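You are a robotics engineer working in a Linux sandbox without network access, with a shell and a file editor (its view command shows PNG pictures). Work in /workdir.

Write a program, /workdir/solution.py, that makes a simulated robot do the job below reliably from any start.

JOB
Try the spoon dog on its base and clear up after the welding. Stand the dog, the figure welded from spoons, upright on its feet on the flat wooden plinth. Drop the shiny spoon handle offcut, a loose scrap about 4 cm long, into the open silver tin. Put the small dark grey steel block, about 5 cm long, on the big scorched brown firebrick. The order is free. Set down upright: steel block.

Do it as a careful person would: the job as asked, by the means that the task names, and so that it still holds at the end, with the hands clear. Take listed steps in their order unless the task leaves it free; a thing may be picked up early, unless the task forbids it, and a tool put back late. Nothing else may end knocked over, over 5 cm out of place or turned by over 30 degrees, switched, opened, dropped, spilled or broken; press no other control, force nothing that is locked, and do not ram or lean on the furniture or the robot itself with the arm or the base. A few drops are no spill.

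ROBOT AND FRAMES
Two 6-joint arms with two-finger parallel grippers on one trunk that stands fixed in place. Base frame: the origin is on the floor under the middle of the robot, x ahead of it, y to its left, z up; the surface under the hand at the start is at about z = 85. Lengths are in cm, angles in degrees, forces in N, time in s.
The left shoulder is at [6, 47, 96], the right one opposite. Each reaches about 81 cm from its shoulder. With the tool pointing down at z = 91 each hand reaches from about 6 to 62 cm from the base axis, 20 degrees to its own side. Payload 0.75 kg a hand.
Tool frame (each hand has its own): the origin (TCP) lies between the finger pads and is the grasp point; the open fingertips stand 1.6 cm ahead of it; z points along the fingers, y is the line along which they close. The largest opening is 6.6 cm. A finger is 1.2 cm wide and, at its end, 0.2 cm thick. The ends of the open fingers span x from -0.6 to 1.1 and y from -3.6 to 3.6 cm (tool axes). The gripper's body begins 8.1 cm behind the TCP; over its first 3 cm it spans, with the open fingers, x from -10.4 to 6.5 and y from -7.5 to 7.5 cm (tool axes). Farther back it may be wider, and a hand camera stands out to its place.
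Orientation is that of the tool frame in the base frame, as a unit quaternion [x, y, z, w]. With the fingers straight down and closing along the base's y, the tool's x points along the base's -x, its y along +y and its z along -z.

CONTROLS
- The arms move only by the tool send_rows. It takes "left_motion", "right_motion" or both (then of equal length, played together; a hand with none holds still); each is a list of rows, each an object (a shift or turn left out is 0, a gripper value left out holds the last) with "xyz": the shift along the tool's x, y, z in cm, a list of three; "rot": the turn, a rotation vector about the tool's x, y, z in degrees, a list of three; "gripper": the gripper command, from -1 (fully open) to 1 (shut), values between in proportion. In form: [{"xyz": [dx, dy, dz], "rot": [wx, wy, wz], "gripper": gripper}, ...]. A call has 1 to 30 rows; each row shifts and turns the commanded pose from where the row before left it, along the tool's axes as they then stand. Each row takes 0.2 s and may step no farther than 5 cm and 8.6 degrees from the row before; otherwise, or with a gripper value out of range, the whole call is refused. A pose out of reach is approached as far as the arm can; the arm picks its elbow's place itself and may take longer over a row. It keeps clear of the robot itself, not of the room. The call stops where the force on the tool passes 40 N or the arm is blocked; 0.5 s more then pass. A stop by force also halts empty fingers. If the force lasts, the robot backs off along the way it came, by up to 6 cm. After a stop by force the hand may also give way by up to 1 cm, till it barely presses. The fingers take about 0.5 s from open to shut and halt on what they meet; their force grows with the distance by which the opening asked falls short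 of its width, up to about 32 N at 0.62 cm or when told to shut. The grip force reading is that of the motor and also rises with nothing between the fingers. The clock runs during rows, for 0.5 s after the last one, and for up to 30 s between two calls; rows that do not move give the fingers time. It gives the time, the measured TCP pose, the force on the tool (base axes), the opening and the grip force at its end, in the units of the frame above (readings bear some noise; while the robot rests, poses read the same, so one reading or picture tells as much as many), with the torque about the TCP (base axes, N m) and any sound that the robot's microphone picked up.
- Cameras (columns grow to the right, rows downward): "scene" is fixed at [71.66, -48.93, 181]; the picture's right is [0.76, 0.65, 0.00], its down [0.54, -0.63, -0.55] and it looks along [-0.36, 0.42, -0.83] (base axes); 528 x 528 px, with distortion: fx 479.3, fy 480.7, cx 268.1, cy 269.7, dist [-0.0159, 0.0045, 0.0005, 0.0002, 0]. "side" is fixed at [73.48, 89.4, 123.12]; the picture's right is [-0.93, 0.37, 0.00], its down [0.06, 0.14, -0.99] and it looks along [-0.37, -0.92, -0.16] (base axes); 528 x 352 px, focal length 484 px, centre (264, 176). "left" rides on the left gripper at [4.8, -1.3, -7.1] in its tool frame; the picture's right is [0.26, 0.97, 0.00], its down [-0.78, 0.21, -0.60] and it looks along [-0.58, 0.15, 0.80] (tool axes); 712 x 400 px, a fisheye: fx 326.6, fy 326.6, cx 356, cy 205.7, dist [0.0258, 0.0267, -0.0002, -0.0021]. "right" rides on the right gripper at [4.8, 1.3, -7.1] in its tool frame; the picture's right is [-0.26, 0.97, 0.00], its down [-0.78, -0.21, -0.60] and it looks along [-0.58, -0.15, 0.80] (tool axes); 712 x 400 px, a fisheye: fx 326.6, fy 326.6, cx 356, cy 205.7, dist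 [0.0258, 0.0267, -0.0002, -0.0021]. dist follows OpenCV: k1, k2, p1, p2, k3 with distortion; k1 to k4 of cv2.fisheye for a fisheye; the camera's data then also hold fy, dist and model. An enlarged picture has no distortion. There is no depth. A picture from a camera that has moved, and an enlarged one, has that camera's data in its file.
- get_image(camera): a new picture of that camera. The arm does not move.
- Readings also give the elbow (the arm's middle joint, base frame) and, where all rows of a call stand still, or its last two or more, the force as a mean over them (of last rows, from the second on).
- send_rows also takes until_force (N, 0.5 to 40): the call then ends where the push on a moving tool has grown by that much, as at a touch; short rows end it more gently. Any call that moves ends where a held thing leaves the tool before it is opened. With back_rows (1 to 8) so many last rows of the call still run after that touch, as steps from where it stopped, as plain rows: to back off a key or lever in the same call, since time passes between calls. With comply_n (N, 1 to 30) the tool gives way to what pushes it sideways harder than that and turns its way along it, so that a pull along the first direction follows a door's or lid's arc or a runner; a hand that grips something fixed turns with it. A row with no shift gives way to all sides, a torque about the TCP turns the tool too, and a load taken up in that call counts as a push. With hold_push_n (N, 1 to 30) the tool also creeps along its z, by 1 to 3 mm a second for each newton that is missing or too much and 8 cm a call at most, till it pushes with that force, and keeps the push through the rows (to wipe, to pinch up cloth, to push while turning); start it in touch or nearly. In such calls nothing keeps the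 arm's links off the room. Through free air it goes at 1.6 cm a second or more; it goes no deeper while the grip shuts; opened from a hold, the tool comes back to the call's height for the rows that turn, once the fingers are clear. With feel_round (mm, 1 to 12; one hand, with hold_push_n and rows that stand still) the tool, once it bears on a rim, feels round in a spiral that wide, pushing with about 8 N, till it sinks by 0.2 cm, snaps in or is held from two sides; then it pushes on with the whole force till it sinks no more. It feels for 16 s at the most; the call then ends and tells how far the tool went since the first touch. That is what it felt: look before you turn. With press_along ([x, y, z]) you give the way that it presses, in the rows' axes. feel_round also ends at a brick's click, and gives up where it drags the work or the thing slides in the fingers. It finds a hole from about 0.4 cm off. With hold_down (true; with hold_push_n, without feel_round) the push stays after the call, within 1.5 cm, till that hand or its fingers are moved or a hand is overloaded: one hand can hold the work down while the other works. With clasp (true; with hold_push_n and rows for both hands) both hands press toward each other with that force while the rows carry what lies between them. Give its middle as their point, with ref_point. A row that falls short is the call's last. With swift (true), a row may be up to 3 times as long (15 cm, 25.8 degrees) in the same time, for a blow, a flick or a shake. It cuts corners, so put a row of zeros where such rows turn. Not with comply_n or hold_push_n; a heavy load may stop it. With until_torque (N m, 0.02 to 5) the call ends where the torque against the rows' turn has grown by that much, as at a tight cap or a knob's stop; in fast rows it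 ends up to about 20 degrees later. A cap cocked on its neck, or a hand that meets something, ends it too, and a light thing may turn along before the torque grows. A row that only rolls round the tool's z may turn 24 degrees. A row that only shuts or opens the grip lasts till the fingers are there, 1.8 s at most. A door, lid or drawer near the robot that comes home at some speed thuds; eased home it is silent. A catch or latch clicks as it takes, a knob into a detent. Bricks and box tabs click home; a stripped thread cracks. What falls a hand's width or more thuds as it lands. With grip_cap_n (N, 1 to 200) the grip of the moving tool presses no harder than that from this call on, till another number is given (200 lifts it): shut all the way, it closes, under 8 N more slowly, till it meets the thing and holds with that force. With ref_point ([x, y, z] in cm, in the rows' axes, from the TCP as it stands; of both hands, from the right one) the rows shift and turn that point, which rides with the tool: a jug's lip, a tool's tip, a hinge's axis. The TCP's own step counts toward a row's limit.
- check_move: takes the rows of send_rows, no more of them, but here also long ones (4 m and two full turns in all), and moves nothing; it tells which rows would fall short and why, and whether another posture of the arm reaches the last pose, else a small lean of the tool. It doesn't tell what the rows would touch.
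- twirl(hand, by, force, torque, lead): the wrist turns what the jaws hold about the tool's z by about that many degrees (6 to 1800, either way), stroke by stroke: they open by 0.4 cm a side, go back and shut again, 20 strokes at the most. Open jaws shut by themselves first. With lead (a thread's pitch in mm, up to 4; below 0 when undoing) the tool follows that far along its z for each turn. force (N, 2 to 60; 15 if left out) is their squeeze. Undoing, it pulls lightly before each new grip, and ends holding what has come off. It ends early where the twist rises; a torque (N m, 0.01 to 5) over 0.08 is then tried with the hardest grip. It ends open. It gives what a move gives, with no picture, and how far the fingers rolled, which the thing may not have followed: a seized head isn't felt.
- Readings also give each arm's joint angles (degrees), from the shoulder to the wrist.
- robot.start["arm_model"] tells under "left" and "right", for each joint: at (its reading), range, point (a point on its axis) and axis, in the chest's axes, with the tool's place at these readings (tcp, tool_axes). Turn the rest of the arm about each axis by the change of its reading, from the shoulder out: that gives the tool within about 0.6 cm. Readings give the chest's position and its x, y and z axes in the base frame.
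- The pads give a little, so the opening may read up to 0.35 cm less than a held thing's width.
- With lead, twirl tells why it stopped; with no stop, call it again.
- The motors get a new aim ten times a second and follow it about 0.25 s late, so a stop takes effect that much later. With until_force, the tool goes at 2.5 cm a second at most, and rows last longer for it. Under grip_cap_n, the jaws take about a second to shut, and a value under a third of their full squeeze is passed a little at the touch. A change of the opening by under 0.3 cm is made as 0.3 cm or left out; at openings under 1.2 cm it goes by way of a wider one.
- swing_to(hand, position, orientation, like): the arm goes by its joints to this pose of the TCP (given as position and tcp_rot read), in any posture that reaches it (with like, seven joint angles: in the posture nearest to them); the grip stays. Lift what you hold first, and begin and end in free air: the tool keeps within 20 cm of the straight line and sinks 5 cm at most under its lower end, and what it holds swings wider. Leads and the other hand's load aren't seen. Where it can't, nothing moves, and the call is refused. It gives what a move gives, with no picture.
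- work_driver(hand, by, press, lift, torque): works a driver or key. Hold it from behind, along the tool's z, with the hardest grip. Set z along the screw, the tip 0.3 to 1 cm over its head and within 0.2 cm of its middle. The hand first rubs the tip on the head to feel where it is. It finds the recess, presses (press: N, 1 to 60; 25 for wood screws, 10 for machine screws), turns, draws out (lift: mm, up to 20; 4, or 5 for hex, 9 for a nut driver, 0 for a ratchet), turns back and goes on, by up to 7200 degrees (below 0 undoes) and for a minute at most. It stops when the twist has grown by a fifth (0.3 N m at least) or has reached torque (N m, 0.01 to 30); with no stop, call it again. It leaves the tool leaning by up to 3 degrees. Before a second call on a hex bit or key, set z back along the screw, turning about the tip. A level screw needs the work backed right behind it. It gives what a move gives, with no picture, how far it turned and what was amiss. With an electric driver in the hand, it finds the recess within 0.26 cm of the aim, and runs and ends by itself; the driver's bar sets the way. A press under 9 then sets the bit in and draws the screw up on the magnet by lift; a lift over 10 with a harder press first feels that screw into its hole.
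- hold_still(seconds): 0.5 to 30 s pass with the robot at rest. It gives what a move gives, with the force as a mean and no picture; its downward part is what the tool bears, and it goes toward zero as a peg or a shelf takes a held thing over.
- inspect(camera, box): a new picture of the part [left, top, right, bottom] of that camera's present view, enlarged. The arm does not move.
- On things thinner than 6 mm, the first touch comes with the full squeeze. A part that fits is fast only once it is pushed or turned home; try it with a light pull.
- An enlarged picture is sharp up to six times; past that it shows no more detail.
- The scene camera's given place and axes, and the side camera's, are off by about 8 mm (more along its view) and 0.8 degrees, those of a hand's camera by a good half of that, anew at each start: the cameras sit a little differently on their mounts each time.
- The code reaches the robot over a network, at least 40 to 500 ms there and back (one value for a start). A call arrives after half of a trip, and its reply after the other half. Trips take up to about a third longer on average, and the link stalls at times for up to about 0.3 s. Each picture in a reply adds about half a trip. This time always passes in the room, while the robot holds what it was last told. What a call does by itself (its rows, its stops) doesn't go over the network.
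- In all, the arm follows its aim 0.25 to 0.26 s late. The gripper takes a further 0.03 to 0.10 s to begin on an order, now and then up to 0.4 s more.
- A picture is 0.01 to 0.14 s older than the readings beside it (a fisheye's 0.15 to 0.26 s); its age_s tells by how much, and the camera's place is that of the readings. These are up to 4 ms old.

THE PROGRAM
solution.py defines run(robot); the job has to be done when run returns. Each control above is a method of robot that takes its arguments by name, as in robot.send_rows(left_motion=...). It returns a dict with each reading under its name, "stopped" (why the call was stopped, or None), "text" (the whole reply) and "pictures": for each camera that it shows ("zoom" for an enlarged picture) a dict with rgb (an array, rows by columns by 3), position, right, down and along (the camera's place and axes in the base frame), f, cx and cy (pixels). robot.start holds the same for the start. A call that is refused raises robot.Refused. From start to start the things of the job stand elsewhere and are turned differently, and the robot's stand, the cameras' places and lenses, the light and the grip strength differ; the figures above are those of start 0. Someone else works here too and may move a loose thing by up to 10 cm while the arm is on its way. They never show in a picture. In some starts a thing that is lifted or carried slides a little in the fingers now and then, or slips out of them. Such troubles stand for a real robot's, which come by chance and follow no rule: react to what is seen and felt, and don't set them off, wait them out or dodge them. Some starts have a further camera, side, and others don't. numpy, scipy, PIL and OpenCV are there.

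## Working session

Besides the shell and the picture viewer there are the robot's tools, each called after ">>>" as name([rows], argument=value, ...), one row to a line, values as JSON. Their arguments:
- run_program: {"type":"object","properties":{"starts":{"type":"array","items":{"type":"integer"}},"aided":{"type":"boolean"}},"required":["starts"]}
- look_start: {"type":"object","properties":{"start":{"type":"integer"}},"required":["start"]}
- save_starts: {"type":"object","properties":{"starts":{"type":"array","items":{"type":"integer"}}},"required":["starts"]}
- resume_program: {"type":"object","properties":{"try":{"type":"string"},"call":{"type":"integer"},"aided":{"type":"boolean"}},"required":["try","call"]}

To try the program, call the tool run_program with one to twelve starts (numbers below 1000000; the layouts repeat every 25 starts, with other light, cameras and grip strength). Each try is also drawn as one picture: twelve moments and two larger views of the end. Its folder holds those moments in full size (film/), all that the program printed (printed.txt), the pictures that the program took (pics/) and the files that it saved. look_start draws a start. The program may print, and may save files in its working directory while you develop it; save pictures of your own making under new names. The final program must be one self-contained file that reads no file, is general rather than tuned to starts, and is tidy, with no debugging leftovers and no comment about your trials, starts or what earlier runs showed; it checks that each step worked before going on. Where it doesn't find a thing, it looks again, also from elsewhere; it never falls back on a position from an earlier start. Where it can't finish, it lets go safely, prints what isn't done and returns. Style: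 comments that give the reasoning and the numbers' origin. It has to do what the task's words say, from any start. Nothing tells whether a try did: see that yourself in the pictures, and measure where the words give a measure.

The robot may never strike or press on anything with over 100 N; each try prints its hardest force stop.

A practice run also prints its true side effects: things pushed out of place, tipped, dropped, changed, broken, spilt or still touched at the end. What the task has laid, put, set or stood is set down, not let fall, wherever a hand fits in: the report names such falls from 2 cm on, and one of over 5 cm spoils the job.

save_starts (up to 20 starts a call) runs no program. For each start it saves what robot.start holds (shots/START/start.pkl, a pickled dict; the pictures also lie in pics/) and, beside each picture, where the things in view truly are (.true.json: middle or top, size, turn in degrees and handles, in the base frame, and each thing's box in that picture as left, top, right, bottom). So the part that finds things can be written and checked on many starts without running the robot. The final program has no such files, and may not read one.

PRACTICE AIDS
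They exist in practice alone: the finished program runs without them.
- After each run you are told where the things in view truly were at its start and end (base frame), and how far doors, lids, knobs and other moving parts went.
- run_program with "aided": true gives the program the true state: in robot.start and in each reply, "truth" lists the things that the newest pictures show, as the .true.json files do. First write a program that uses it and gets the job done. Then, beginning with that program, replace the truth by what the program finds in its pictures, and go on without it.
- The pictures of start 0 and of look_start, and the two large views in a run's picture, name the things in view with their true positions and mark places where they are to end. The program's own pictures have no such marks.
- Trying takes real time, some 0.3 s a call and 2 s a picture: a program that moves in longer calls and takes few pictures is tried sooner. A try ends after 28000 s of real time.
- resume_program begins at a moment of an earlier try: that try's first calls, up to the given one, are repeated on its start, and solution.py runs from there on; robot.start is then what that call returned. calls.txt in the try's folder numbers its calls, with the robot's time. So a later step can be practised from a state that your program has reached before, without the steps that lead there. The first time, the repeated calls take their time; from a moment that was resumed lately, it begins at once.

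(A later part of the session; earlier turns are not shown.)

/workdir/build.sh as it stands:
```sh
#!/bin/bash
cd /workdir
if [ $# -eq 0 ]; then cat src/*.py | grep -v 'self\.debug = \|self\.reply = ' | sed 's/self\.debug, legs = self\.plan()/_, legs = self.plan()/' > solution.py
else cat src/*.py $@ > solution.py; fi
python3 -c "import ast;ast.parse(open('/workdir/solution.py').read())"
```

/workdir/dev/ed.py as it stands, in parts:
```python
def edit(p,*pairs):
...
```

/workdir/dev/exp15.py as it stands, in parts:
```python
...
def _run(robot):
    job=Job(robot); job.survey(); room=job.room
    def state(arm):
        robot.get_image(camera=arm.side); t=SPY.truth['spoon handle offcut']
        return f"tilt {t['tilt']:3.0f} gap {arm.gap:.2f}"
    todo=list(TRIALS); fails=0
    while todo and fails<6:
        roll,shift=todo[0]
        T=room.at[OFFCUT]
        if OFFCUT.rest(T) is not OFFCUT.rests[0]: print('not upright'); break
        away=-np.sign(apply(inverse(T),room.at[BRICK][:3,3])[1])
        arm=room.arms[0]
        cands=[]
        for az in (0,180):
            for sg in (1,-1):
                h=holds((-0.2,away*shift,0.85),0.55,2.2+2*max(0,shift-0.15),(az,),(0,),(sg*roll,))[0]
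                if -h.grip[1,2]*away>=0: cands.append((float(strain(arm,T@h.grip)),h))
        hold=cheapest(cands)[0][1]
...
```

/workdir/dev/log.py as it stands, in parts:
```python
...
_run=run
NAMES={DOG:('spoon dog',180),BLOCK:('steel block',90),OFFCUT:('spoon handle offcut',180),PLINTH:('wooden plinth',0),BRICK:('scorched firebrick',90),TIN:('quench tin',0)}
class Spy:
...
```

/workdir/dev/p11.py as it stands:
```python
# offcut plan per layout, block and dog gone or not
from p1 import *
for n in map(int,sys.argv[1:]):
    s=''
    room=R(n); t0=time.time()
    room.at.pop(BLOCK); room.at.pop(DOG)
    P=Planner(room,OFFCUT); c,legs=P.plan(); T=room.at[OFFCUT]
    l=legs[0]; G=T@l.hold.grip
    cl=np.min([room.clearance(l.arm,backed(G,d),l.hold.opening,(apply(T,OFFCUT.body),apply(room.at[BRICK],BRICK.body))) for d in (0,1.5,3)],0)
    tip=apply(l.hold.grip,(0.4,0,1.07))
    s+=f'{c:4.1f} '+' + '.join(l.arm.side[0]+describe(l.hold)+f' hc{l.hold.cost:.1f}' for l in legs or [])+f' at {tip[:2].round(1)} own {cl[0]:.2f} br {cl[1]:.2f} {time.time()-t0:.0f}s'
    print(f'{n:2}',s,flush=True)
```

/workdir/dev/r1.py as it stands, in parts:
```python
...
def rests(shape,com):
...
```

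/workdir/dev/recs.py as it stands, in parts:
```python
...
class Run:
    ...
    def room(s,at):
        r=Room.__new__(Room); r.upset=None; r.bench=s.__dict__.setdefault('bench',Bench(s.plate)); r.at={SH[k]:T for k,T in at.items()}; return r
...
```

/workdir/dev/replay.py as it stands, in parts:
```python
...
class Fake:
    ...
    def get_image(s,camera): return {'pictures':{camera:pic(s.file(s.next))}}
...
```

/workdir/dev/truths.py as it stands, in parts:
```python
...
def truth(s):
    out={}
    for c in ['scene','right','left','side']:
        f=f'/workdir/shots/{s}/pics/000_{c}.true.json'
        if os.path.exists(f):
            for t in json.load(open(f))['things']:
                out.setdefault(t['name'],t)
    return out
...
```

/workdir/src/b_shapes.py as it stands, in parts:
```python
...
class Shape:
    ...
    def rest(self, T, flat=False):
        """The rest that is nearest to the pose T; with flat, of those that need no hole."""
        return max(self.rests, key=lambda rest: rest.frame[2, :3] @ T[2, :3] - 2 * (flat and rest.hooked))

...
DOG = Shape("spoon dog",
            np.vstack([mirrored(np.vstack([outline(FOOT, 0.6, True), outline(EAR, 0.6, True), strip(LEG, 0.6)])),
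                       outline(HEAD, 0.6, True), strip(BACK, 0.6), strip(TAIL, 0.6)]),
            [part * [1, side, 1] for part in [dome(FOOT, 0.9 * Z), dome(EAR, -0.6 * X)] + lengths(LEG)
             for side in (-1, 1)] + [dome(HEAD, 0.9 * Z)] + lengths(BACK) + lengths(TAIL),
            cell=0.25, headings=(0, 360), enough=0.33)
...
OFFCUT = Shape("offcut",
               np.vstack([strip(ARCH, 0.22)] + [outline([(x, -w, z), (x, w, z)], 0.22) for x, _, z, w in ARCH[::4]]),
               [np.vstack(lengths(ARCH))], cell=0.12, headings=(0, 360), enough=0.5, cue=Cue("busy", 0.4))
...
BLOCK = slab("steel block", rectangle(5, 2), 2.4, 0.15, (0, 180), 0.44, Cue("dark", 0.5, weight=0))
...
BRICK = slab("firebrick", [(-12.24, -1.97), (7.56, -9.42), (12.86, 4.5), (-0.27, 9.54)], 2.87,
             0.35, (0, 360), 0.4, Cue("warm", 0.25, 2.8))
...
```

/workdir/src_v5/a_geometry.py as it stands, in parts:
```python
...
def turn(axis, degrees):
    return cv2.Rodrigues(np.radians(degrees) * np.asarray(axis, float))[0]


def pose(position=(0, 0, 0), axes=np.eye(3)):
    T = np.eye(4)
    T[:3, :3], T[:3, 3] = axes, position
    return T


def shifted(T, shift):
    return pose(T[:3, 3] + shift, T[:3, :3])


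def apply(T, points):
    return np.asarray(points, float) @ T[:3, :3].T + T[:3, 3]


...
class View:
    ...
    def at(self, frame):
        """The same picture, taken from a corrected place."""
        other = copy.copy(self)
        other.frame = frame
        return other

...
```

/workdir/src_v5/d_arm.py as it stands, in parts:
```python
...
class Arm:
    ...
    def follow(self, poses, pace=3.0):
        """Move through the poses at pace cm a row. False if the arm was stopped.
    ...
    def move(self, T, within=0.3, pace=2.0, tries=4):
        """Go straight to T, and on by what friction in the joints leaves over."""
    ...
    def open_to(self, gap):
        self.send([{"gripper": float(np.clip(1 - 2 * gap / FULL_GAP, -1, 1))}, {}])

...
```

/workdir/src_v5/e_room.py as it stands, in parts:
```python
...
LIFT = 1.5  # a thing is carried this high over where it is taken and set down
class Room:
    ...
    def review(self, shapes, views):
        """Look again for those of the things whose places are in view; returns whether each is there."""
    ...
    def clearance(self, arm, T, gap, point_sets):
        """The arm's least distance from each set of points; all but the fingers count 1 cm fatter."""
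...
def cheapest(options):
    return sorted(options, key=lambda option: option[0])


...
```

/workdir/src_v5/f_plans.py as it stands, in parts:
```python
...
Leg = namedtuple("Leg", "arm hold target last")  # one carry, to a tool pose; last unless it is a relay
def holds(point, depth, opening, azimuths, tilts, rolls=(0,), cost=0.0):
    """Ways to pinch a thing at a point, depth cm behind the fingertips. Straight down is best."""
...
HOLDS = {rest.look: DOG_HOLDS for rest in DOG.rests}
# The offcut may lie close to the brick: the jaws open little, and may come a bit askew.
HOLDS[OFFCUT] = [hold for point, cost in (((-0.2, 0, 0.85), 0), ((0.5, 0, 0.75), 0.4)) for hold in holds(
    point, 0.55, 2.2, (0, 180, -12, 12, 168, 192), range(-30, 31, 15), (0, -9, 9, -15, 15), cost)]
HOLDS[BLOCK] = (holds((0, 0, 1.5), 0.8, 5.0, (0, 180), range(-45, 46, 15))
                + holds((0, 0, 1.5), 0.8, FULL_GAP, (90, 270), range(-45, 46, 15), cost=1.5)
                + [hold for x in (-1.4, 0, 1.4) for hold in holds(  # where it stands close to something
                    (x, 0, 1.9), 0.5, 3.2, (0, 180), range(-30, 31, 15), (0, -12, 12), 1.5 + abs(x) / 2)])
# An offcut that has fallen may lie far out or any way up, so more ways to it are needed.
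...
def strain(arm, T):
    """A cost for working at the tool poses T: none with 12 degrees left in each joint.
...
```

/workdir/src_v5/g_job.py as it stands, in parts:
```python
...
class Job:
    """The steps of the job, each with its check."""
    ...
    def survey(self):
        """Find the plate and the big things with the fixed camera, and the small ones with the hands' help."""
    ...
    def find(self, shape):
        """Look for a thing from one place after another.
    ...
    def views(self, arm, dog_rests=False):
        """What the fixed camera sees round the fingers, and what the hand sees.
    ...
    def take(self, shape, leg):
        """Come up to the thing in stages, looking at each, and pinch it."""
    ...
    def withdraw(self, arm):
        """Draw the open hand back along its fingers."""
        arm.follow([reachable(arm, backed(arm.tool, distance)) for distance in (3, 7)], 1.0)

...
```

```bash
cd /workdir && cat dev/ed.py && python3 - <<'EOF'
import sys; sys.path.insert(0,'dev')
from ed import edit
edit('src/f_plans.py',('''# The offcut may lie close to the brick: the jaws open little, and may come a bit askew.
HOLDS[OFFCUT] = [hold for point, cost in (((-0.2, 0, 0.85), 0), ((0.5, 0, 0.75), 0.4)) for hold in holds(
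    point, 0.55, 2.2, (0, 180, -12, 12, 168, 192), range(-30, 31, 15), (0, -9, 9, -15, 15), cost)]
''','''# The offcut may lie close to the brick: the jaws open little, and may come a bit askew or
# off its middle. It is 11 mm wide and 2 thick, so jaws rolled by over 10 degrees would flip it.
HOLDS[OFFCUT] = [hold for x, y in ((-0.2, 0), (0.6, 0), (0.6, -0.15), (0.6, 0.15)) for hold in holds(
    (x, y, 0.8 - x / 10), 0.55, 2.2, (0, 180, -12, 12, 168, 192), range(-30, 31, 15), (0, -9, 9), 0.4 * (x > 0))]
'''))
EOF
cd dev && (python3 -u p11.py $(seq 0 12) > /tmp/a0.txt & python3 -u p11.py $(seq 13 24) > /tmp/a1.txt; wait; cat /tmp/a0.txt /tmp/a1.txt)
```

```text
def edit(p,*pairs):
    p='/workdir/'+p; s=open(p).read()
    for a,b in pairs:
        if isinstance(a,tuple):
            i=s.index(a[0]); j=s.index(a[1],i) if a[1] else len(s); s=s[:i]+b+s[j:]
        else:
            assert s.count(a)==1,(p,a,s.count(a)); s=s.replace(a,b)
    open(p,'w').write(s)
 0 10.3 raz  -0 roll  -9 tilt  15 hc1.1 at [0.6 0.2] own 0.45 br 0.29 12s
 1  7.8 laz  -0 roll  -9 tilt  -0 hc0.8 at [0.6 0. ] own 0.57 br 0.44 6s
 2  7.2 laz  -0 roll  -9 tilt  -0 hc0.8 at [0.6 0. ] own 0.57 br 0.44 6s
 3 10.8 raz  -0 roll  -9 tilt  15 hc1.1 at [0.6 0.2] own 0.45 br 0.29 8s
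 4  7.8 laz  -0 roll  -9 tilt  -0 hc0.8 at [0.6 0. ] own 0.57 br 0.44 8s
 5  7.5 laz  -0 roll  -9 tilt  -0 hc0.8 at [0.6 0. ] own 0.57 br 0.44 5s
 6  7.3 laz  -0 roll  -9 tilt  -0 hc0.8 at [0.6 0. ] own 0.57 br 0.44 8s
 7  7.1 laz  -0 roll  -9 tilt  -0 hc0.8 at [0.6 0. ] own 0.57 br 0.44 5s
 8 13.4 laz  -0 roll  -9 tilt  -0 hc0.8 + raz  -0 roll   0 tilt  -0 hc0.0 at [0.6 0. ] own 0.57 br 0.44 26s
 9  7.4 laz  -0 roll  -9 tilt  -0 hc0.8 at [0.6 0. ] own 0.57 br 0.44 5s
10  8.3 laz  -0 roll  -9 tilt  -0 hc0.8 at [0.6 0. ] own 0.57 br 0.44 7s
11  7.9 laz  -0 roll  -9 tilt  -0 hc0.8 at [0.6 0. ] own 0.57 br 0.44 7s
12 10.1 raz  -0 roll  -9 tilt  15 hc1.1 at [0.6 0.2] own 0.45 br 0.29 7s
13 10.3 raz  -0 roll  -9 tilt  15 hc1.1 at [0.6 0.2] own 0.45 br 0.29 12s
14  7.7 laz  -0 roll  -9 tilt  -0 hc0.8 at [0.6 0. ] own 0.57 br 0.44 8s
15  7.3 laz  -0 roll  -9 tilt  -0 hc0.8 at [0.6 0. ] own 0.57 br 0.44 8s
16 10.3 raz  -0 roll  -9 tilt  15 hc1.1 at [0.6 0.2] own 0.45 br 0.29 9s
17  9.2 raz  -0 roll  -9 tilt  15 hc1.1 at [0.6 0.2] own 0.45 br 0.29 6s
18  7.4 laz  -0 roll  -9 tilt  -0 hc0.8 at [0.6 0. ] own 0.57 br 0.44 6s
19 10.4 raz  -0 roll  -9 tilt  15 hc1.1 at [0.6 0.2] own 0.45 br 0.29 8s
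20  7.5 laz  -0 roll  -9 tilt  -0 hc0.8 at [0.6 0. ] own 0.57 br 0.44 5s
21 10.5 raz  -0 roll  -9 tilt  15 hc1.1 at [0.6 0.2] own 0.45 br 0.29 8s
22  7.9 laz  -0 roll  -9 tilt  -0 hc0.8 at [0.6 0. ] own 0.57 br 0.44 7s
23  7.9 laz  -0 roll  -9 tilt  -0 hc0.8 at [0.6 0. ] own 0.57 br 0.44 5s
24  7.6 laz  -0 roll  -9 tilt  -0 hc0.8 at [0.6 0. ] own 0.57 br 0.44 5s
```

```bash
cd /workdir && cat > dev/exp16.py <<'EOF'


# ---- experiment: the planner's own offcut pinch, again and again
def _run(robot):
    job=Job(robot); job.survey(); room=job.room
    def state(arm):
        robot.get_image(camera=arm.side); t=SPY.truth['spoon handle offcut']
        return f"{t['tilt']:3.0f} {arm.gap:.2f}"
    todo=8; fails=0; T0=None
    while todo and fails<5:
        T=room.at[OFFCUT]
        if OFFCUT.rest(T) is not OFFCUT.rests[0]: print('not upright'); break
        arm=room.arms[0]; cands=[]
        u,sh,tilt=[(0.6,0,0),(0.6,0.15,15),(0.6,0.15,0),(1.0,0.1,0)][todo%4]
        for az in (0,180):
            for roll in (9,-9):
                h=holds((u,sh,0.8-u/10),0.55,2.2,(az,),(tilt,),(roll,))[0]
                G=T@h.grip
                c=room.clearance(arm,G,2.2,(apply(room.at[BRICK],BRICK.body),))[0]
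                if np.isfinite(strain(arm,G)): cands.append((-c+0.3*(az>0),h,c))
        _,hold,c=cheapest(cands)[0]
        try: job.take(OFFCUT,Leg(arm,hold,None,False))
        except Trouble as e:
            print(u,sh,tilt,round(c,2),e); fails+=1; arm.open_to(2.4); job.withdraw(arm)
            if isinstance(e,Lost): job.find(e.shape)
            continue
        todo-=1
        home=arm.tool; s=[state(arm)]
        arm.follow([shifted(home,LIFT*Z)],1.0)
        arm.follow([shifted(home,d) for d in (5*Z,5*Z-6*Y,5*Z+3*Y,5*Z-6*Y,5*Z)],1.5); s.append(state(arm))
        arm.follow([shifted(home,d) for d in (5*Z,5*Z-6*Y,5*Z+3*Y,5*Z-6*Y,5*Z,LIFT*Z)],1.5); s.append(state(arm))
        print(f'PINCH u {u} sh {sh} tilt {tilt} room {c:.2f} {arm.squeeze:.0f}N | '+' | '.join(s))
        arm.move(shifted(home,0.1*Z),0.15,0.4,3); arm.open_to(2.2); job.withdraw(arm)
        if not room.review([OFFCUT],job.views(arm)).get(OFFCUT): job.find(OFFCUT)
EOF
./build.sh dev/log.py dev/exp16.py
```

```text
(no output)
```

>>> run_program(starts=[205,215,240], aided=true)

```text
start 205: the program ran to its end; ended at 343 s after 198 calls; force stops 5, the hardest at 52 N; side effects: none; picture: runs/051_start205/film.png
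truly, at the start (base frame, cm): spoon dog middle [43.6, 2.8, 96.2], turned -152.0 degrees; wooden plinth middle [39.5, -17.6, 88.2], turned 0.0 degrees; spoon handle offcut middle [30.4, 24.5, 87.5], turned -112.0 degrees; quench tin middle [69.3, 9.8, 90.7], turned -21.0 degrees; steel block middle [26.7, 6.3, 88.2], turned -174.0 degrees; scorched firebrick middle [41.9, 21.8, 88.5], turned -90.0 degrees; earth clamp lever middle [26.3, 35.0, 89.8], turned to -1.0 degrees (shut 0.0, open 22.0); welding plate middle [38.8, -0.3, 86.0], turned -90.0 degrees; earth clamp middle [26.3, 34.6, 86.2], turned -90.0 degrees; bent spoon leg middle [37.6, 44.5, 91.1], turned -110.0 degrees; bent spoon leg middle [32.9, 51.7, 91.1], turned -80.0 degrees; pliers middle [49.8, 41.1, 85.8], turned 90.0 degrees
truly, at the end (base frame, cm): spoon dog middle [43.6, 2.8, 96.2], turned -152.0 degrees; wooden plinth middle [39.5, -17.6, 88.2], turned 0.0 degrees; spoon handle offcut middle [30.8, 24.3, 87.5], turned -98.0 degrees; quench tin middle [69.3, 9.8, 90.7], turned -21.0 degrees; steel block middle [26.7, 6.3, 88.2], turned -174.0 degrees; scorched firebrick middle [42.3, 21.6, 88.5], turned -88.0 degrees; earth clamp lever middle [26.3, 35.0, 89.8], turned to -1.0 degrees (shut 0.0, open 22.0); earth clamp middle [26.3, 34.5, 86.2], turned -90.0 degrees; bent spoon leg middle [37.6, 44.5, 91.1], turned -110.0 degrees; welding plate middle [38.8, -0.3, 86.0], turned -90.0 degrees; bent spoon leg middle [32.9, 51.7, 91.1], turned -80.0 degrees; pliers middle [49.8, 41.1, 85.8], turned 90.0 degrees; broken firebrick middle [59.9, 36.0, 86.5], turned -90.0 degrees; lamp arm middle [51.0, -65.4, 120.1], turned to 0.0 degrees (shut 0.0, open 35.0); lamp head middle [23.8,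 -51.7, 149.3], turned to 0.0 degrees (shut 0.0, open 60.0); lamp button middle [48.6, -66.2, 86.6], slid to -0.0 (shut 0.0, open 0.4)
truly, parts that move: earth clamp lever turns from 0 (shut) to 22 (open) degrees: -1 at the start, -1.1 to -1 on the way, -1 at the end; spoon handle turns from 0 (shut) to 90 (open) degrees: 0 at the start, 0 to 0 on the way, 0 at the end; lamp arm turns from 0 (shut) to 35 (open) degrees: 0 at the start, 0 to 0 on the way, 0 at the end; lamp head turns from 0 (shut) to 60 (open) degrees: 0 at the start, 0 to 0 on the way, 0 at the end; lamp button slides from 0 (shut) to 4 (open) mm: -0 at the start, -0 to -0 on the way, -0 at the end; top bench drawer slides from 0 (shut) to 380 (open) mm: 0 at the start, 0 to 0 on the way, 0 at the end
0.6 0 0 -0.07 the hand was stopped near the offcut
PINCH u 0.6 sh 0 tilt 0 room -0.05 32N |   6 1.01 |   6 1.01 |  10 1.01
1.0 0.1 0 -0.39 the hand was stopped near the offcut
PINCH u 1.0 sh 0.1 tilt 0 room -0.39 31N |   9 0.97 |   9 0.97 |   9 0.97
PINCH u 0.6 sh 0.15 tilt 0 room -0.40 31N |   1 0.99 |   1 0.99 |   1 0.99
PINCH u 0.6 sh 0.15 tilt 15 room -0.23 31N |   4 0.99 |   4 0.99 |   4 0.99
PINCH u 0.6 sh 0 tilt 0 room -0.42 31N |   5 1.01 |   8 1.01 |   8 1.01
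1.0 0.1 0 -0.34 the hand was stopped near the offcut
1.0 0.1 0 -0.13 the hand was stopped near the offcut
1.0 0.1 0 -0.14 the hand was stopped near the offcut

start 215: the program ran to its end; ended at 411 s after 191 calls; force stops 0; side effects: none; picture: runs/051_start215/film.png
truly, at the start (base frame, cm): spoon dog middle [43.6, 7.8, 96.2], turned -152.0 degrees; wooden plinth middle [35.7, -16.0, 88.2], turned -165.0 degrees; spoon handle offcut middle [30.4, 29.5, 87.5], turned -112.0 degrees; quench tin middle [65.3, 8.4, 90.7], turned 113.0 degrees; steel block middle [25.6, 10.2, 88.2], turned 31.0 degrees; scorched firebrick middle [41.9, 26.8, 88.5], turned -90.0 degrees; lamp arm middle [51.0, -60.4, 120.1], turned to 0.0 degrees (shut 0.0, open 35.0); earth clamp lever middle [26.3, 40.0, 89.8], turned to -1.0 degrees (shut 0.0, open 22.0); earth clamp middle [26.3, 39.6, 86.2], turned -90.0 degrees; welding plate middle [38.8, 4.7, 86.0], turned -90.0 degrees; lamp button middle [48.6, -61.2, 86.6], slid to -0.0 (shut 0.0, open 0.4); bent spoon leg middle [37.6, 49.5, 91.1], turned -110.0 degrees; bent spoon leg middle [32.9, 56.7, 91.1], turned -80.0 degrees; pliers middle [49.8, 46.1, 85.8], turned 90.0 degrees
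truly, at the end (base frame, cm): spoon dog middle [43.6, 7.8, 96.2], turned -152.0 degrees; wooden plinth middle [35.7, -16.0, 88.2], turned -165.0 degrees; spoon handle offcut middle [29.6, 29.4, 87.5], turned -122.0 degrees; quench tin middle [65.3, 8.4, 90.7], turned 113.0 degrees; steel block middle [25.6, 10.2, 88.2], turned 31.0 degrees; scorched firebrick middle [41.9, 26.8, 88.5], turned -90.0 degrees; earth clamp lever middle [26.3, 40.0, 89.8], turned to -1.0 degrees (shut 0.0, open 22.0); earth clamp middle [26.3, 39.5, 86.2], turned -90.0 degrees; bent spoon leg middle [37.6, 49.5, 91.1], turned -110.0 degrees; bent spoon leg middle [32.9, 56.7, 91.1], turned -80.0 degrees; lamp arm middle [51.0, -60.4, 120.1], turned to 0.0 degrees (shut 0.0, open 35.0); welding plate middle [38.8, 4.7, 86.0], turned -90.0 degrees; broken firebrick middle [59.9, 41.0, 86.5], turned -90.0 degrees; lamp head middle [23.8, -46.7, 149.3], turned to 0.0 degrees (shut 0.0, open 60.0); lamp button middle [48.6, -61.2, 86.6], slid to -0.0 (shut 0.0, open 0.4)
truly, parts that move: lamp arm turns from 0 (shut) to 35 (open) degrees: 0 at the start, 0 to 0 on the way, 0 at the end; earth clamp lever turns from 0 (shut) to 22 (open) degrees: -1 at the start, -1.1 to -1 on the way, -1 at the end; lamp button slides from 0 (shut) to 4 (open) mm: -0 at the start, -0 to -0 on the way, -0 at the end; top bench drawer slides from 0 (shut) to 380 (open) mm: 0 at the start, 0 to 0 on the way, 0 at the end; lamp head turns from 0 (shut) to 60 (open) degrees: 0 at the start, 0 to 0 on the way, 0 at the end
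PINCH u 0.6 sh 0 tilt 0 room 0.42 33N |   6 0.97 |  10 0.94 |  10 0.94
PINCH u 1.0 sh 0.1 tilt 0 room 0.44 33N |   2 0.92 |   2 0.92 |   2 0.92
PINCH u 0.6 sh 0.15 tilt 0 room 0.35 32N |   6 0.97 |  10 0.97 |  10 0.97
PINCH u 0.6 sh 0.15 tilt 15 room 0.50 33N |   5 0.99 |   8 0.97 |   8 0.97
PINCH u 0.6 sh 0 tilt 0 room 0.26 33N |   7 0.94 |   7 0.94 |  10 0.92
PINCH u 1.0 sh 0.1 tilt 0 room 0.84 33N |   8 0.92 |   9 0.90 |   9 0.90
PINCH u 0.6 sh 0.15 tilt 0 room 0.92 33N |   2 0.94 |   1 0.94 |   1 0.94
PINCH u 0.6 sh 0.15 tilt 15 room 1.20 33N |   4 0.99 |   5 0.97 |   9 0.97

start 240: the program ran to its end; ended at 349 s after 197 calls; force stops 0; side effects: none; picture: runs/051_start240/film.png
truly, at the start (base frame, cm): spoon dog middle [43.6, 7.8, 96.2], turned -152.0 degrees; wooden plinth middle [35.7, -16.0, 88.2], turned -165.0 degrees; spoon handle offcut middle [30.4, 29.5, 87.5], turned -112.0 degrees; quench tin middle [65.3, 8.4, 90.7], turned 113.0 degrees; steel block middle [25.6, 10.2, 88.2], turned 31.0 degrees; scorched firebrick middle [41.9, 26.8, 88.5], turned -90.0 degrees; lamp arm middle [51.0, -60.4, 120.1], turned to 0.0 degrees (shut 0.0, open 35.0); earth clamp lever middle [26.3, 40.0, 89.8], turned to -1.0 degrees (shut 0.0, open 22.0); earth clamp middle [26.3, 39.6, 86.2], turned -90.0 degrees; lamp button middle [48.6, -61.2, 86.6], slid to -0.0 (shut 0.0, open 0.4); welding plate middle [38.8, 4.7, 86.0], turned -90.0 degrees; bent spoon leg middle [37.6, 49.5, 91.1], turned -110.0 degrees; bent spoon leg middle [32.9, 56.7, 91.1], turned -80.0 degrees
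truly, at the end (base frame, cm): spoon dog middle [43.6, 7.8, 96.2], turned -152.0 degrees; wooden plinth middle [35.7, -16.0, 88.2], turned -165.0 degrees; spoon handle offcut middle [29.4, 29.6, 87.5], turned -123.0 degrees; quench tin middle [65.3, 8.4, 90.7], turned 113.0 degrees; steel block middle [25.6, 10.2, 88.2], turned 31.0 degrees; scorched firebrick middle [41.9, 26.8, 88.5], turned -90.0 degrees; earth clamp lever middle [26.3, 40.0, 89.8], turned to -1.0 degrees (shut 0.0, open 22.0); earth clamp middle [26.3, 39.6, 86.2], turned -90.0 degrees; bent spoon leg middle [37.6, 49.5, 91.1], turned -110.0 degrees; bent spoon leg middle [32.9, 56.7, 91.1], turned -80.0 degrees; pliers middle [49.8, 46.1, 85.8], turned 90.0 degrees; lamp arm middle [51.0, -60.4, 120.1], turned to 0.0 degrees (shut 0.0, open 35.0); welding plate middle [38.8, 4.7, 86.0], turned -90.0 degrees; broken firebrick middle [59.9, 41.0, 86.5], turned -90.0 degrees; lamp head middle [23.8, -46.7, 149.3], turned to 0.0 degrees (shut 0.0, open 60.0); lamp button middle [48.6, -61.2, 86.6], slid to -0.0 (shut 0.0, open 0.4)
truly, parts that move: lamp arm turns from 0 (shut) to 35 (open) degrees: 0 at the start, 0 to 0 on the way, 0 at the end; earth clamp lever turns from 0 (shut) to 22 (open) degrees: -1 at the start, -1.1 to -1 on the way, -1 at the end; lamp button slides from 0 (shut) to 4 (open) mm: -0 at the start, -0 to -0 on the way, -0 at the end; top bench drawer slides from 0 (shut) to 380 (open) mm: 0 at the start, 0 to 0 on the way, 0 at the end; lamp head turns from 0 (shut) to 60 (open) degrees: 0 at the start, 0 to 0 on the way, 0 at the end
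PINCH u 0.6 sh 0 tilt 0 room 0.27 34N |   7 0.95 |   7 0.95 |   9 0.97
PINCH u 1.0 sh 0.1 tilt 0 room 0.56 33N |   6 0.95 |   7 0.94 |   7 0.94
PINCH u 0.6 sh 0.15 tilt 0 room 0.58 33N |   6 0.95 |   6 0.95 |   6 0.95
PINCH u 0.6 sh 0.15 tilt 15 room 0.93 33N |   3 0.94 |   2 0.94 |   2 0.94
PINCH u 0.6 sh 0 tilt 0 room 1.14 33N |   6 0.97 |   7 0.95 |   7 0.95
PINCH u 1.0 sh 0.1 tilt 0 room 1.38 32N |   7 0.95 |  10 0.94 |   9 0.94
PINCH u 0.6 sh 0.15 tilt 0 room 1.50 32N |   4 0.97 |   9 0.95 |   9 0.95
PINCH u 0.6 sh 0.15 tilt 15 room 1.68 33N |   5 0.94 |   9 0.92 |   9 0.92
```

```bash
cd /workdir && sed -n 1,48p runs/051_start205/out.txt | cut -c1-170
```

```text
[10] plate [np.float64(0.69), np.float64(0.7)]
[10]   seek tin True 0.94 2nd 0.36 [70.79  9.11 85.  ] 1  | true [70.78  9.09 90.7 ] yaw -21 tilt 0
[10]   seek spoon dog True 0.68 2nd 0.28 [45.24  1.91 87.  ] 29  | true [45.12  1.97 96.2 ] yaw 28 tilt 0
[10]   seek plinth True 0.96 2nd 0.61 [ 41.28 -18.45  87.  ] -180  | true [ 41.11 -18.45  88.2 ] yaw 0 tilt 0
[10]   seek firebrick True 0.79 2nd 0.57 [43.34 20.96 87.  ] 0  | true [43.33 20.96 88.5 ] yaw 0 tilt 0
[11] travel right True [ 24. -11. 113.] [39, 41] left 0.3 gap 6.6
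[12]  look right (157, 207) [ 1.8  -0.92 -0.12] [-0.9  0.3  1.9]
[13] travel right True [ 24. -47. 114.] [38, 40] left 0.3 gap 6.6
[14] travel left True [ 24.  15. 113.] [35, 37] left 0.4 gap 6.6
[15]  look left (317, 389) [ 1.76 -0.65  0.03] [ 0.2  0.9 -1.1]
[15]   seek steel block True 0.66 2nd 0.23 [28.34  5.4  87.  ] 96  | true [28.2   5.39 88.2 ] yaw -84 tilt 0
[15]   seek offcut True 0.55 2nd 0.3 [31.95 23.58 87.  ] -111  | true [31.82 23.61 87.5 ] yaw 68 tilt 6
[16]  open [ 25.54  14.37 113.32]
[17] travel left True [30. 23. 96.] [32, 35, 35, 34] left 0.3 gap 2.19
[20]  move True left [-0.13 -0.06  0.23] 0.5
[22]   seek firebrick True 0.6 2nd 0.47 [42.11 21.44 87.  ] 0  | true [43.33 20.96 88.5 ] yaw 0 tilt 0
[26]  move True left [ 0.1  -0.11  0.34] 0.6
[29]    STOP [] stopped in row 3 (left hand): the force on the tool passed its limit at 40 N (the readings are from after the stop); the commanded pose is now the measure
[29]  move False left [0.01 0.07 0.15] 0.2
[29] TROUBLE the hand was stopped near the offcut
[30]  open [31.14 22.83 89.04]
[32]  open [30.22 23.05 96.17]
[33] travel left True [30. 23. 96.] [0] left 0.2 gap 2.14
[36]  move True left [-0.12 -0.12  0.09] 0.5
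[38]   seek firebrick True 0.6 2nd 0.5 [42.17 21.44 86.99] 0  | true [43.33 20.96 88.5 ] yaw 0 tilt 0
[42]  move True left [ 0.09 -0.14  0.3 ] 0.6
[48]  move True left [-0.11  0.1  -0.17] 0.6
[49]  look left (35, 40) NO FIX
[51]  shut gap 1.01 31.1
[58]  move True left [ 0.02 -0.02  0.04] 0.4
[59]  open [31.34 22.82 88.76]
[63]  open [30.41 23.22 95.39]
[64] travel left True [30. 23. 96.] [1] left 0.2 gap 2.23
[68]  move True left [-0.05 -0.04  0.01] 0.5
[72]    STOP [] stopped in row 3 (left hand): the force on the tool passed its limit at 52 N (the readings are from after the stop); the commanded pose is now the measure
[72]  move False left [ 0.01 -0.04  0.64] 0.4
[72] TROUBLE the hand was stopped near the offcut
[73]  open [31.31 22.16 89.54]
[75]  open [30.38 22.5  96.97]
[76] travel left True [30. 23. 96.] [1] left 0.3 gap 2.12
[79]  move True left [-0.01 -0.09  0.03] 0.4
[82]  move True left [-0.06 -0.04  0.09] 0.5
[83]  look left (47, 71) NO FIX
[85]  shut gap 0.97 31.2
[92]  move True left [ 0.02 -0.03  0.03] 0.5
[93]  open [31.62 22.22 89.09]
[97]  open [30.53 22.64 95.73]
[98] travel left True [31. 23. 96.] [0] left 0.1 gap 2.16
```

```bash
cd /workdir && python3 - <<'EOF'
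import sys; sys.path.insert(0,'dev')
from ed import edit
edit('src/f_plans.py',(('# The offcut may lie close to the brick','HOLDS[BLOCK] = '),'''# The offcut may lie close to the brick: the jaws open little, and may come a bit askew or
# off its middle. It is 11 mm wide and 2 thick, so jaws rolled by over 10 degrees would flip it.
HOLDS[OFFCUT] = [hold for x, y in [(0, 0), *product((-0.6, 0.6), (-0.15, 0, 0.15))] for hold in holds(
    (x, y, 0.85 - abs(x) / 6), 0.55, 2.2, (0, 180) if y else (0, 180, -12, 12, 168, 192),
    range(-30, 31, 15), (0, -9, 9), abs(x) / 1.5)]
'''))
s=open('dev/p11.py').read()
s=s.replace("room.at.pop(BLOCK); room.at.pop(DOG)","room.at.pop(BLOCK); room.at.pop(DOG)\n    if os.environ.get('FLIP'): room.at[OFFCUT]=room.at[OFFCUT]@pose((0,-float(os.environ['FLIP']),0),turn(Z,180))")
open('dev/p11.py','w').write(s)
EOF
cd dev && (FLIP=0.001 python3 -u p11.py 0 1 3 8 12 17 > /tmp/a0.txt & FLIP=0.15 python3 -u p11.py 0 1 3 8 12 17 > /tmp/a1.txt; wait; cat /tmp/a0.txt /tmp/a1.txt)
```

```text
 0 10.3 raz 180 roll  -9 tilt  15 hc1.1 at [-0.6 -0.2] own 0.44 br 0.29 6s
 1  8.2 laz  -0 roll   9 tilt  15 hc1.1 at [-0.6 -0.2] own 0.42 br 0.71 5s
 3 10.8 raz 180 roll  -9 tilt  15 hc1.1 at [-0.6 -0.2] own 0.44 br 0.29 6s
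 8 13.3 laz 180 roll  -9 tilt  -0 hc0.8 + raz 180 roll   0 tilt  -0 hc0.0 at [-0.6  0. ] own 0.57 br 0.44 25s
12 10.2 raz 180 roll  -9 tilt  15 hc1.1 at [-0.6 -0.2] own 0.44 br 0.29 6s
17  9.3 raz 180 roll  -9 tilt  15 hc1.1 at [-0.6 -0.2] own 0.44 br 0.29 5s
 0 14.0 laz 180 roll  -9 tilt -15 hc0.7 + raz 180 roll   0 tilt  -0 hc0.0 at [0. 0.] own 0.57 br 0.36 23s
 1  8.3 laz 180 roll  -9 tilt -15 hc0.7 at [0. 0.] own 0.57 br 0.36 5s
 3 14.4 laz 180 roll  -9 tilt -15 hc0.7 + raz 180 roll   0 tilt  -0 hc0.0 at [0. 0.] own 0.57 br 0.36 22s
 8 13.4 laz 180 roll  -9 tilt -15 hc0.7 + raz 180 roll   0 tilt  -0 hc0.0 at [0. 0.] own 0.57 br 0.36 26s
12 13.9 laz 180 roll  -9 tilt -15 hc0.7 + raz 180 roll   0 tilt  -0 hc0.0 at [0. 0.] own 0.57 br 0.36 24s
17 13.7 laz 180 roll  -9 tilt -15 hc0.7 + raz 180 roll   0 tilt  -0 hc0.0 at [0. 0.] own 0.57 br 0.36 24s
```

```bash
cd /workdir && python3 - <<'EOF'
import sys; sys.path.insert(0,'dev')
from ed import edit
edit('src/f_plans.py',('product((-0.6, 0.6), (-0.15, 0, 0.15))','product((-0.8, 0.8), (-0.15, 0, 0.15))'),('abs(x) / 1.5)]','abs(x) / 2)]'))
EOF
cd dev && (python3 -u p11.py 0 1 3 8 12 17 > /tmp/a0.txt & FLIP=0.1 python3 -u p11.py 0 1 3 8 12 17 > /tmp/a1.txt; wait; cat /tmp/a0.txt /tmp/a1.txt); cd ..; ./build.sh; cp -r src src_v6; cp solution.py /tmp/solution_v6.py; awk 'length>120' solution.py | wc -l; diff /tmp/solution_v5.py solution.py
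```

```text
 0 10.2 raz  -0 roll  -9 tilt  15 hc1.1 at [0.8 0.2] own 0.46 br 0.40 8s
 1  7.8 laz  -0 roll  -9 tilt  -0 hc0.8 at [0.8 0.1] own 0.43 br 0.64 5s
 3 10.6 raz  -0 roll  -9 tilt  15 hc1.1 at [0.8 0.2] own 0.46 br 0.40 8s
 8 13.2 laz 180 roll   9 tilt  15 hc1.1 + raz  -0 roll   0 tilt  -0 hc0.0 at [0.8 0. ] own 0.55 br 0.68 27s
12 10.0 raz  -0 roll  -9 tilt  15 hc1.1 at [0.8 0.2] own 0.46 br 0.40 8s
17  9.0 raz  -0 roll  -9 tilt  15 hc1.1 at [0.8 0.2] own 0.46 br 0.40 5s
 0 10.4 raz 180 roll  -9 tilt  15 hc1.1 at [-0.8 -0.2] own 0.44 br 0.32 6s
 1  8.2 laz  -0 roll   9 tilt  15 hc1.1 at [-0.8 -0.2] own 0.42 br 0.73 5s
 3 10.9 raz 180 roll  -9 tilt  15 hc1.1 at [-0.8 -0.2] own 0.44 br 0.32 6s
 8 13.3 laz  -0 roll   9 tilt  15 hc1.1 + raz 180 roll   0 tilt  -0 hc0.0 at [-0.8  0. ] own 0.57 br 0.59 27s
12 10.3 raz 180 roll  -9 tilt  15 hc1.1 at [-0.8 -0.2] own 0.44 br 0.32 6s
17  9.3 raz 180 roll  -9 tilt  15 hc1.1 at [-0.8 -0.2] own 0.44 br 0.32 6s
0
1394,1396c1394,1398
< # The offcut may lie close to the brick: the jaws open little, and may come a bit askew.
< HOLDS[OFFCUT] = [hold for point, cost in (((-0.2, 0, 0.85), 0), ((0.5, 0, 0.75), 0.4)) for hold in holds(
<     point, 0.55, 2.2, (0, 180, -12, 12, 168, 192), range(-30, 31, 15), (0, -9, 9, -15, 15), cost)]
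---
> # The offcut may lie close to the brick: the jaws open little, and may come a bit askew or
> # off its middle. It is 11 mm wide and 2 thick, so jaws rolled by over 10 degrees would flip it.
> HOLDS[OFFCUT] = [hold for x, y in [(0, 0), *product((-0.8, 0.8), (-0.15, 0, 0.15))] for hold in holds(
>     (x, y, 0.85 - abs(x) / 6), 0.55, 2.2, (0, 180) if y else (0, 180, -12, 12, 168, 192),
>     range(-30, 31, 15), (0, -9, 9), abs(x) / 2)]
```

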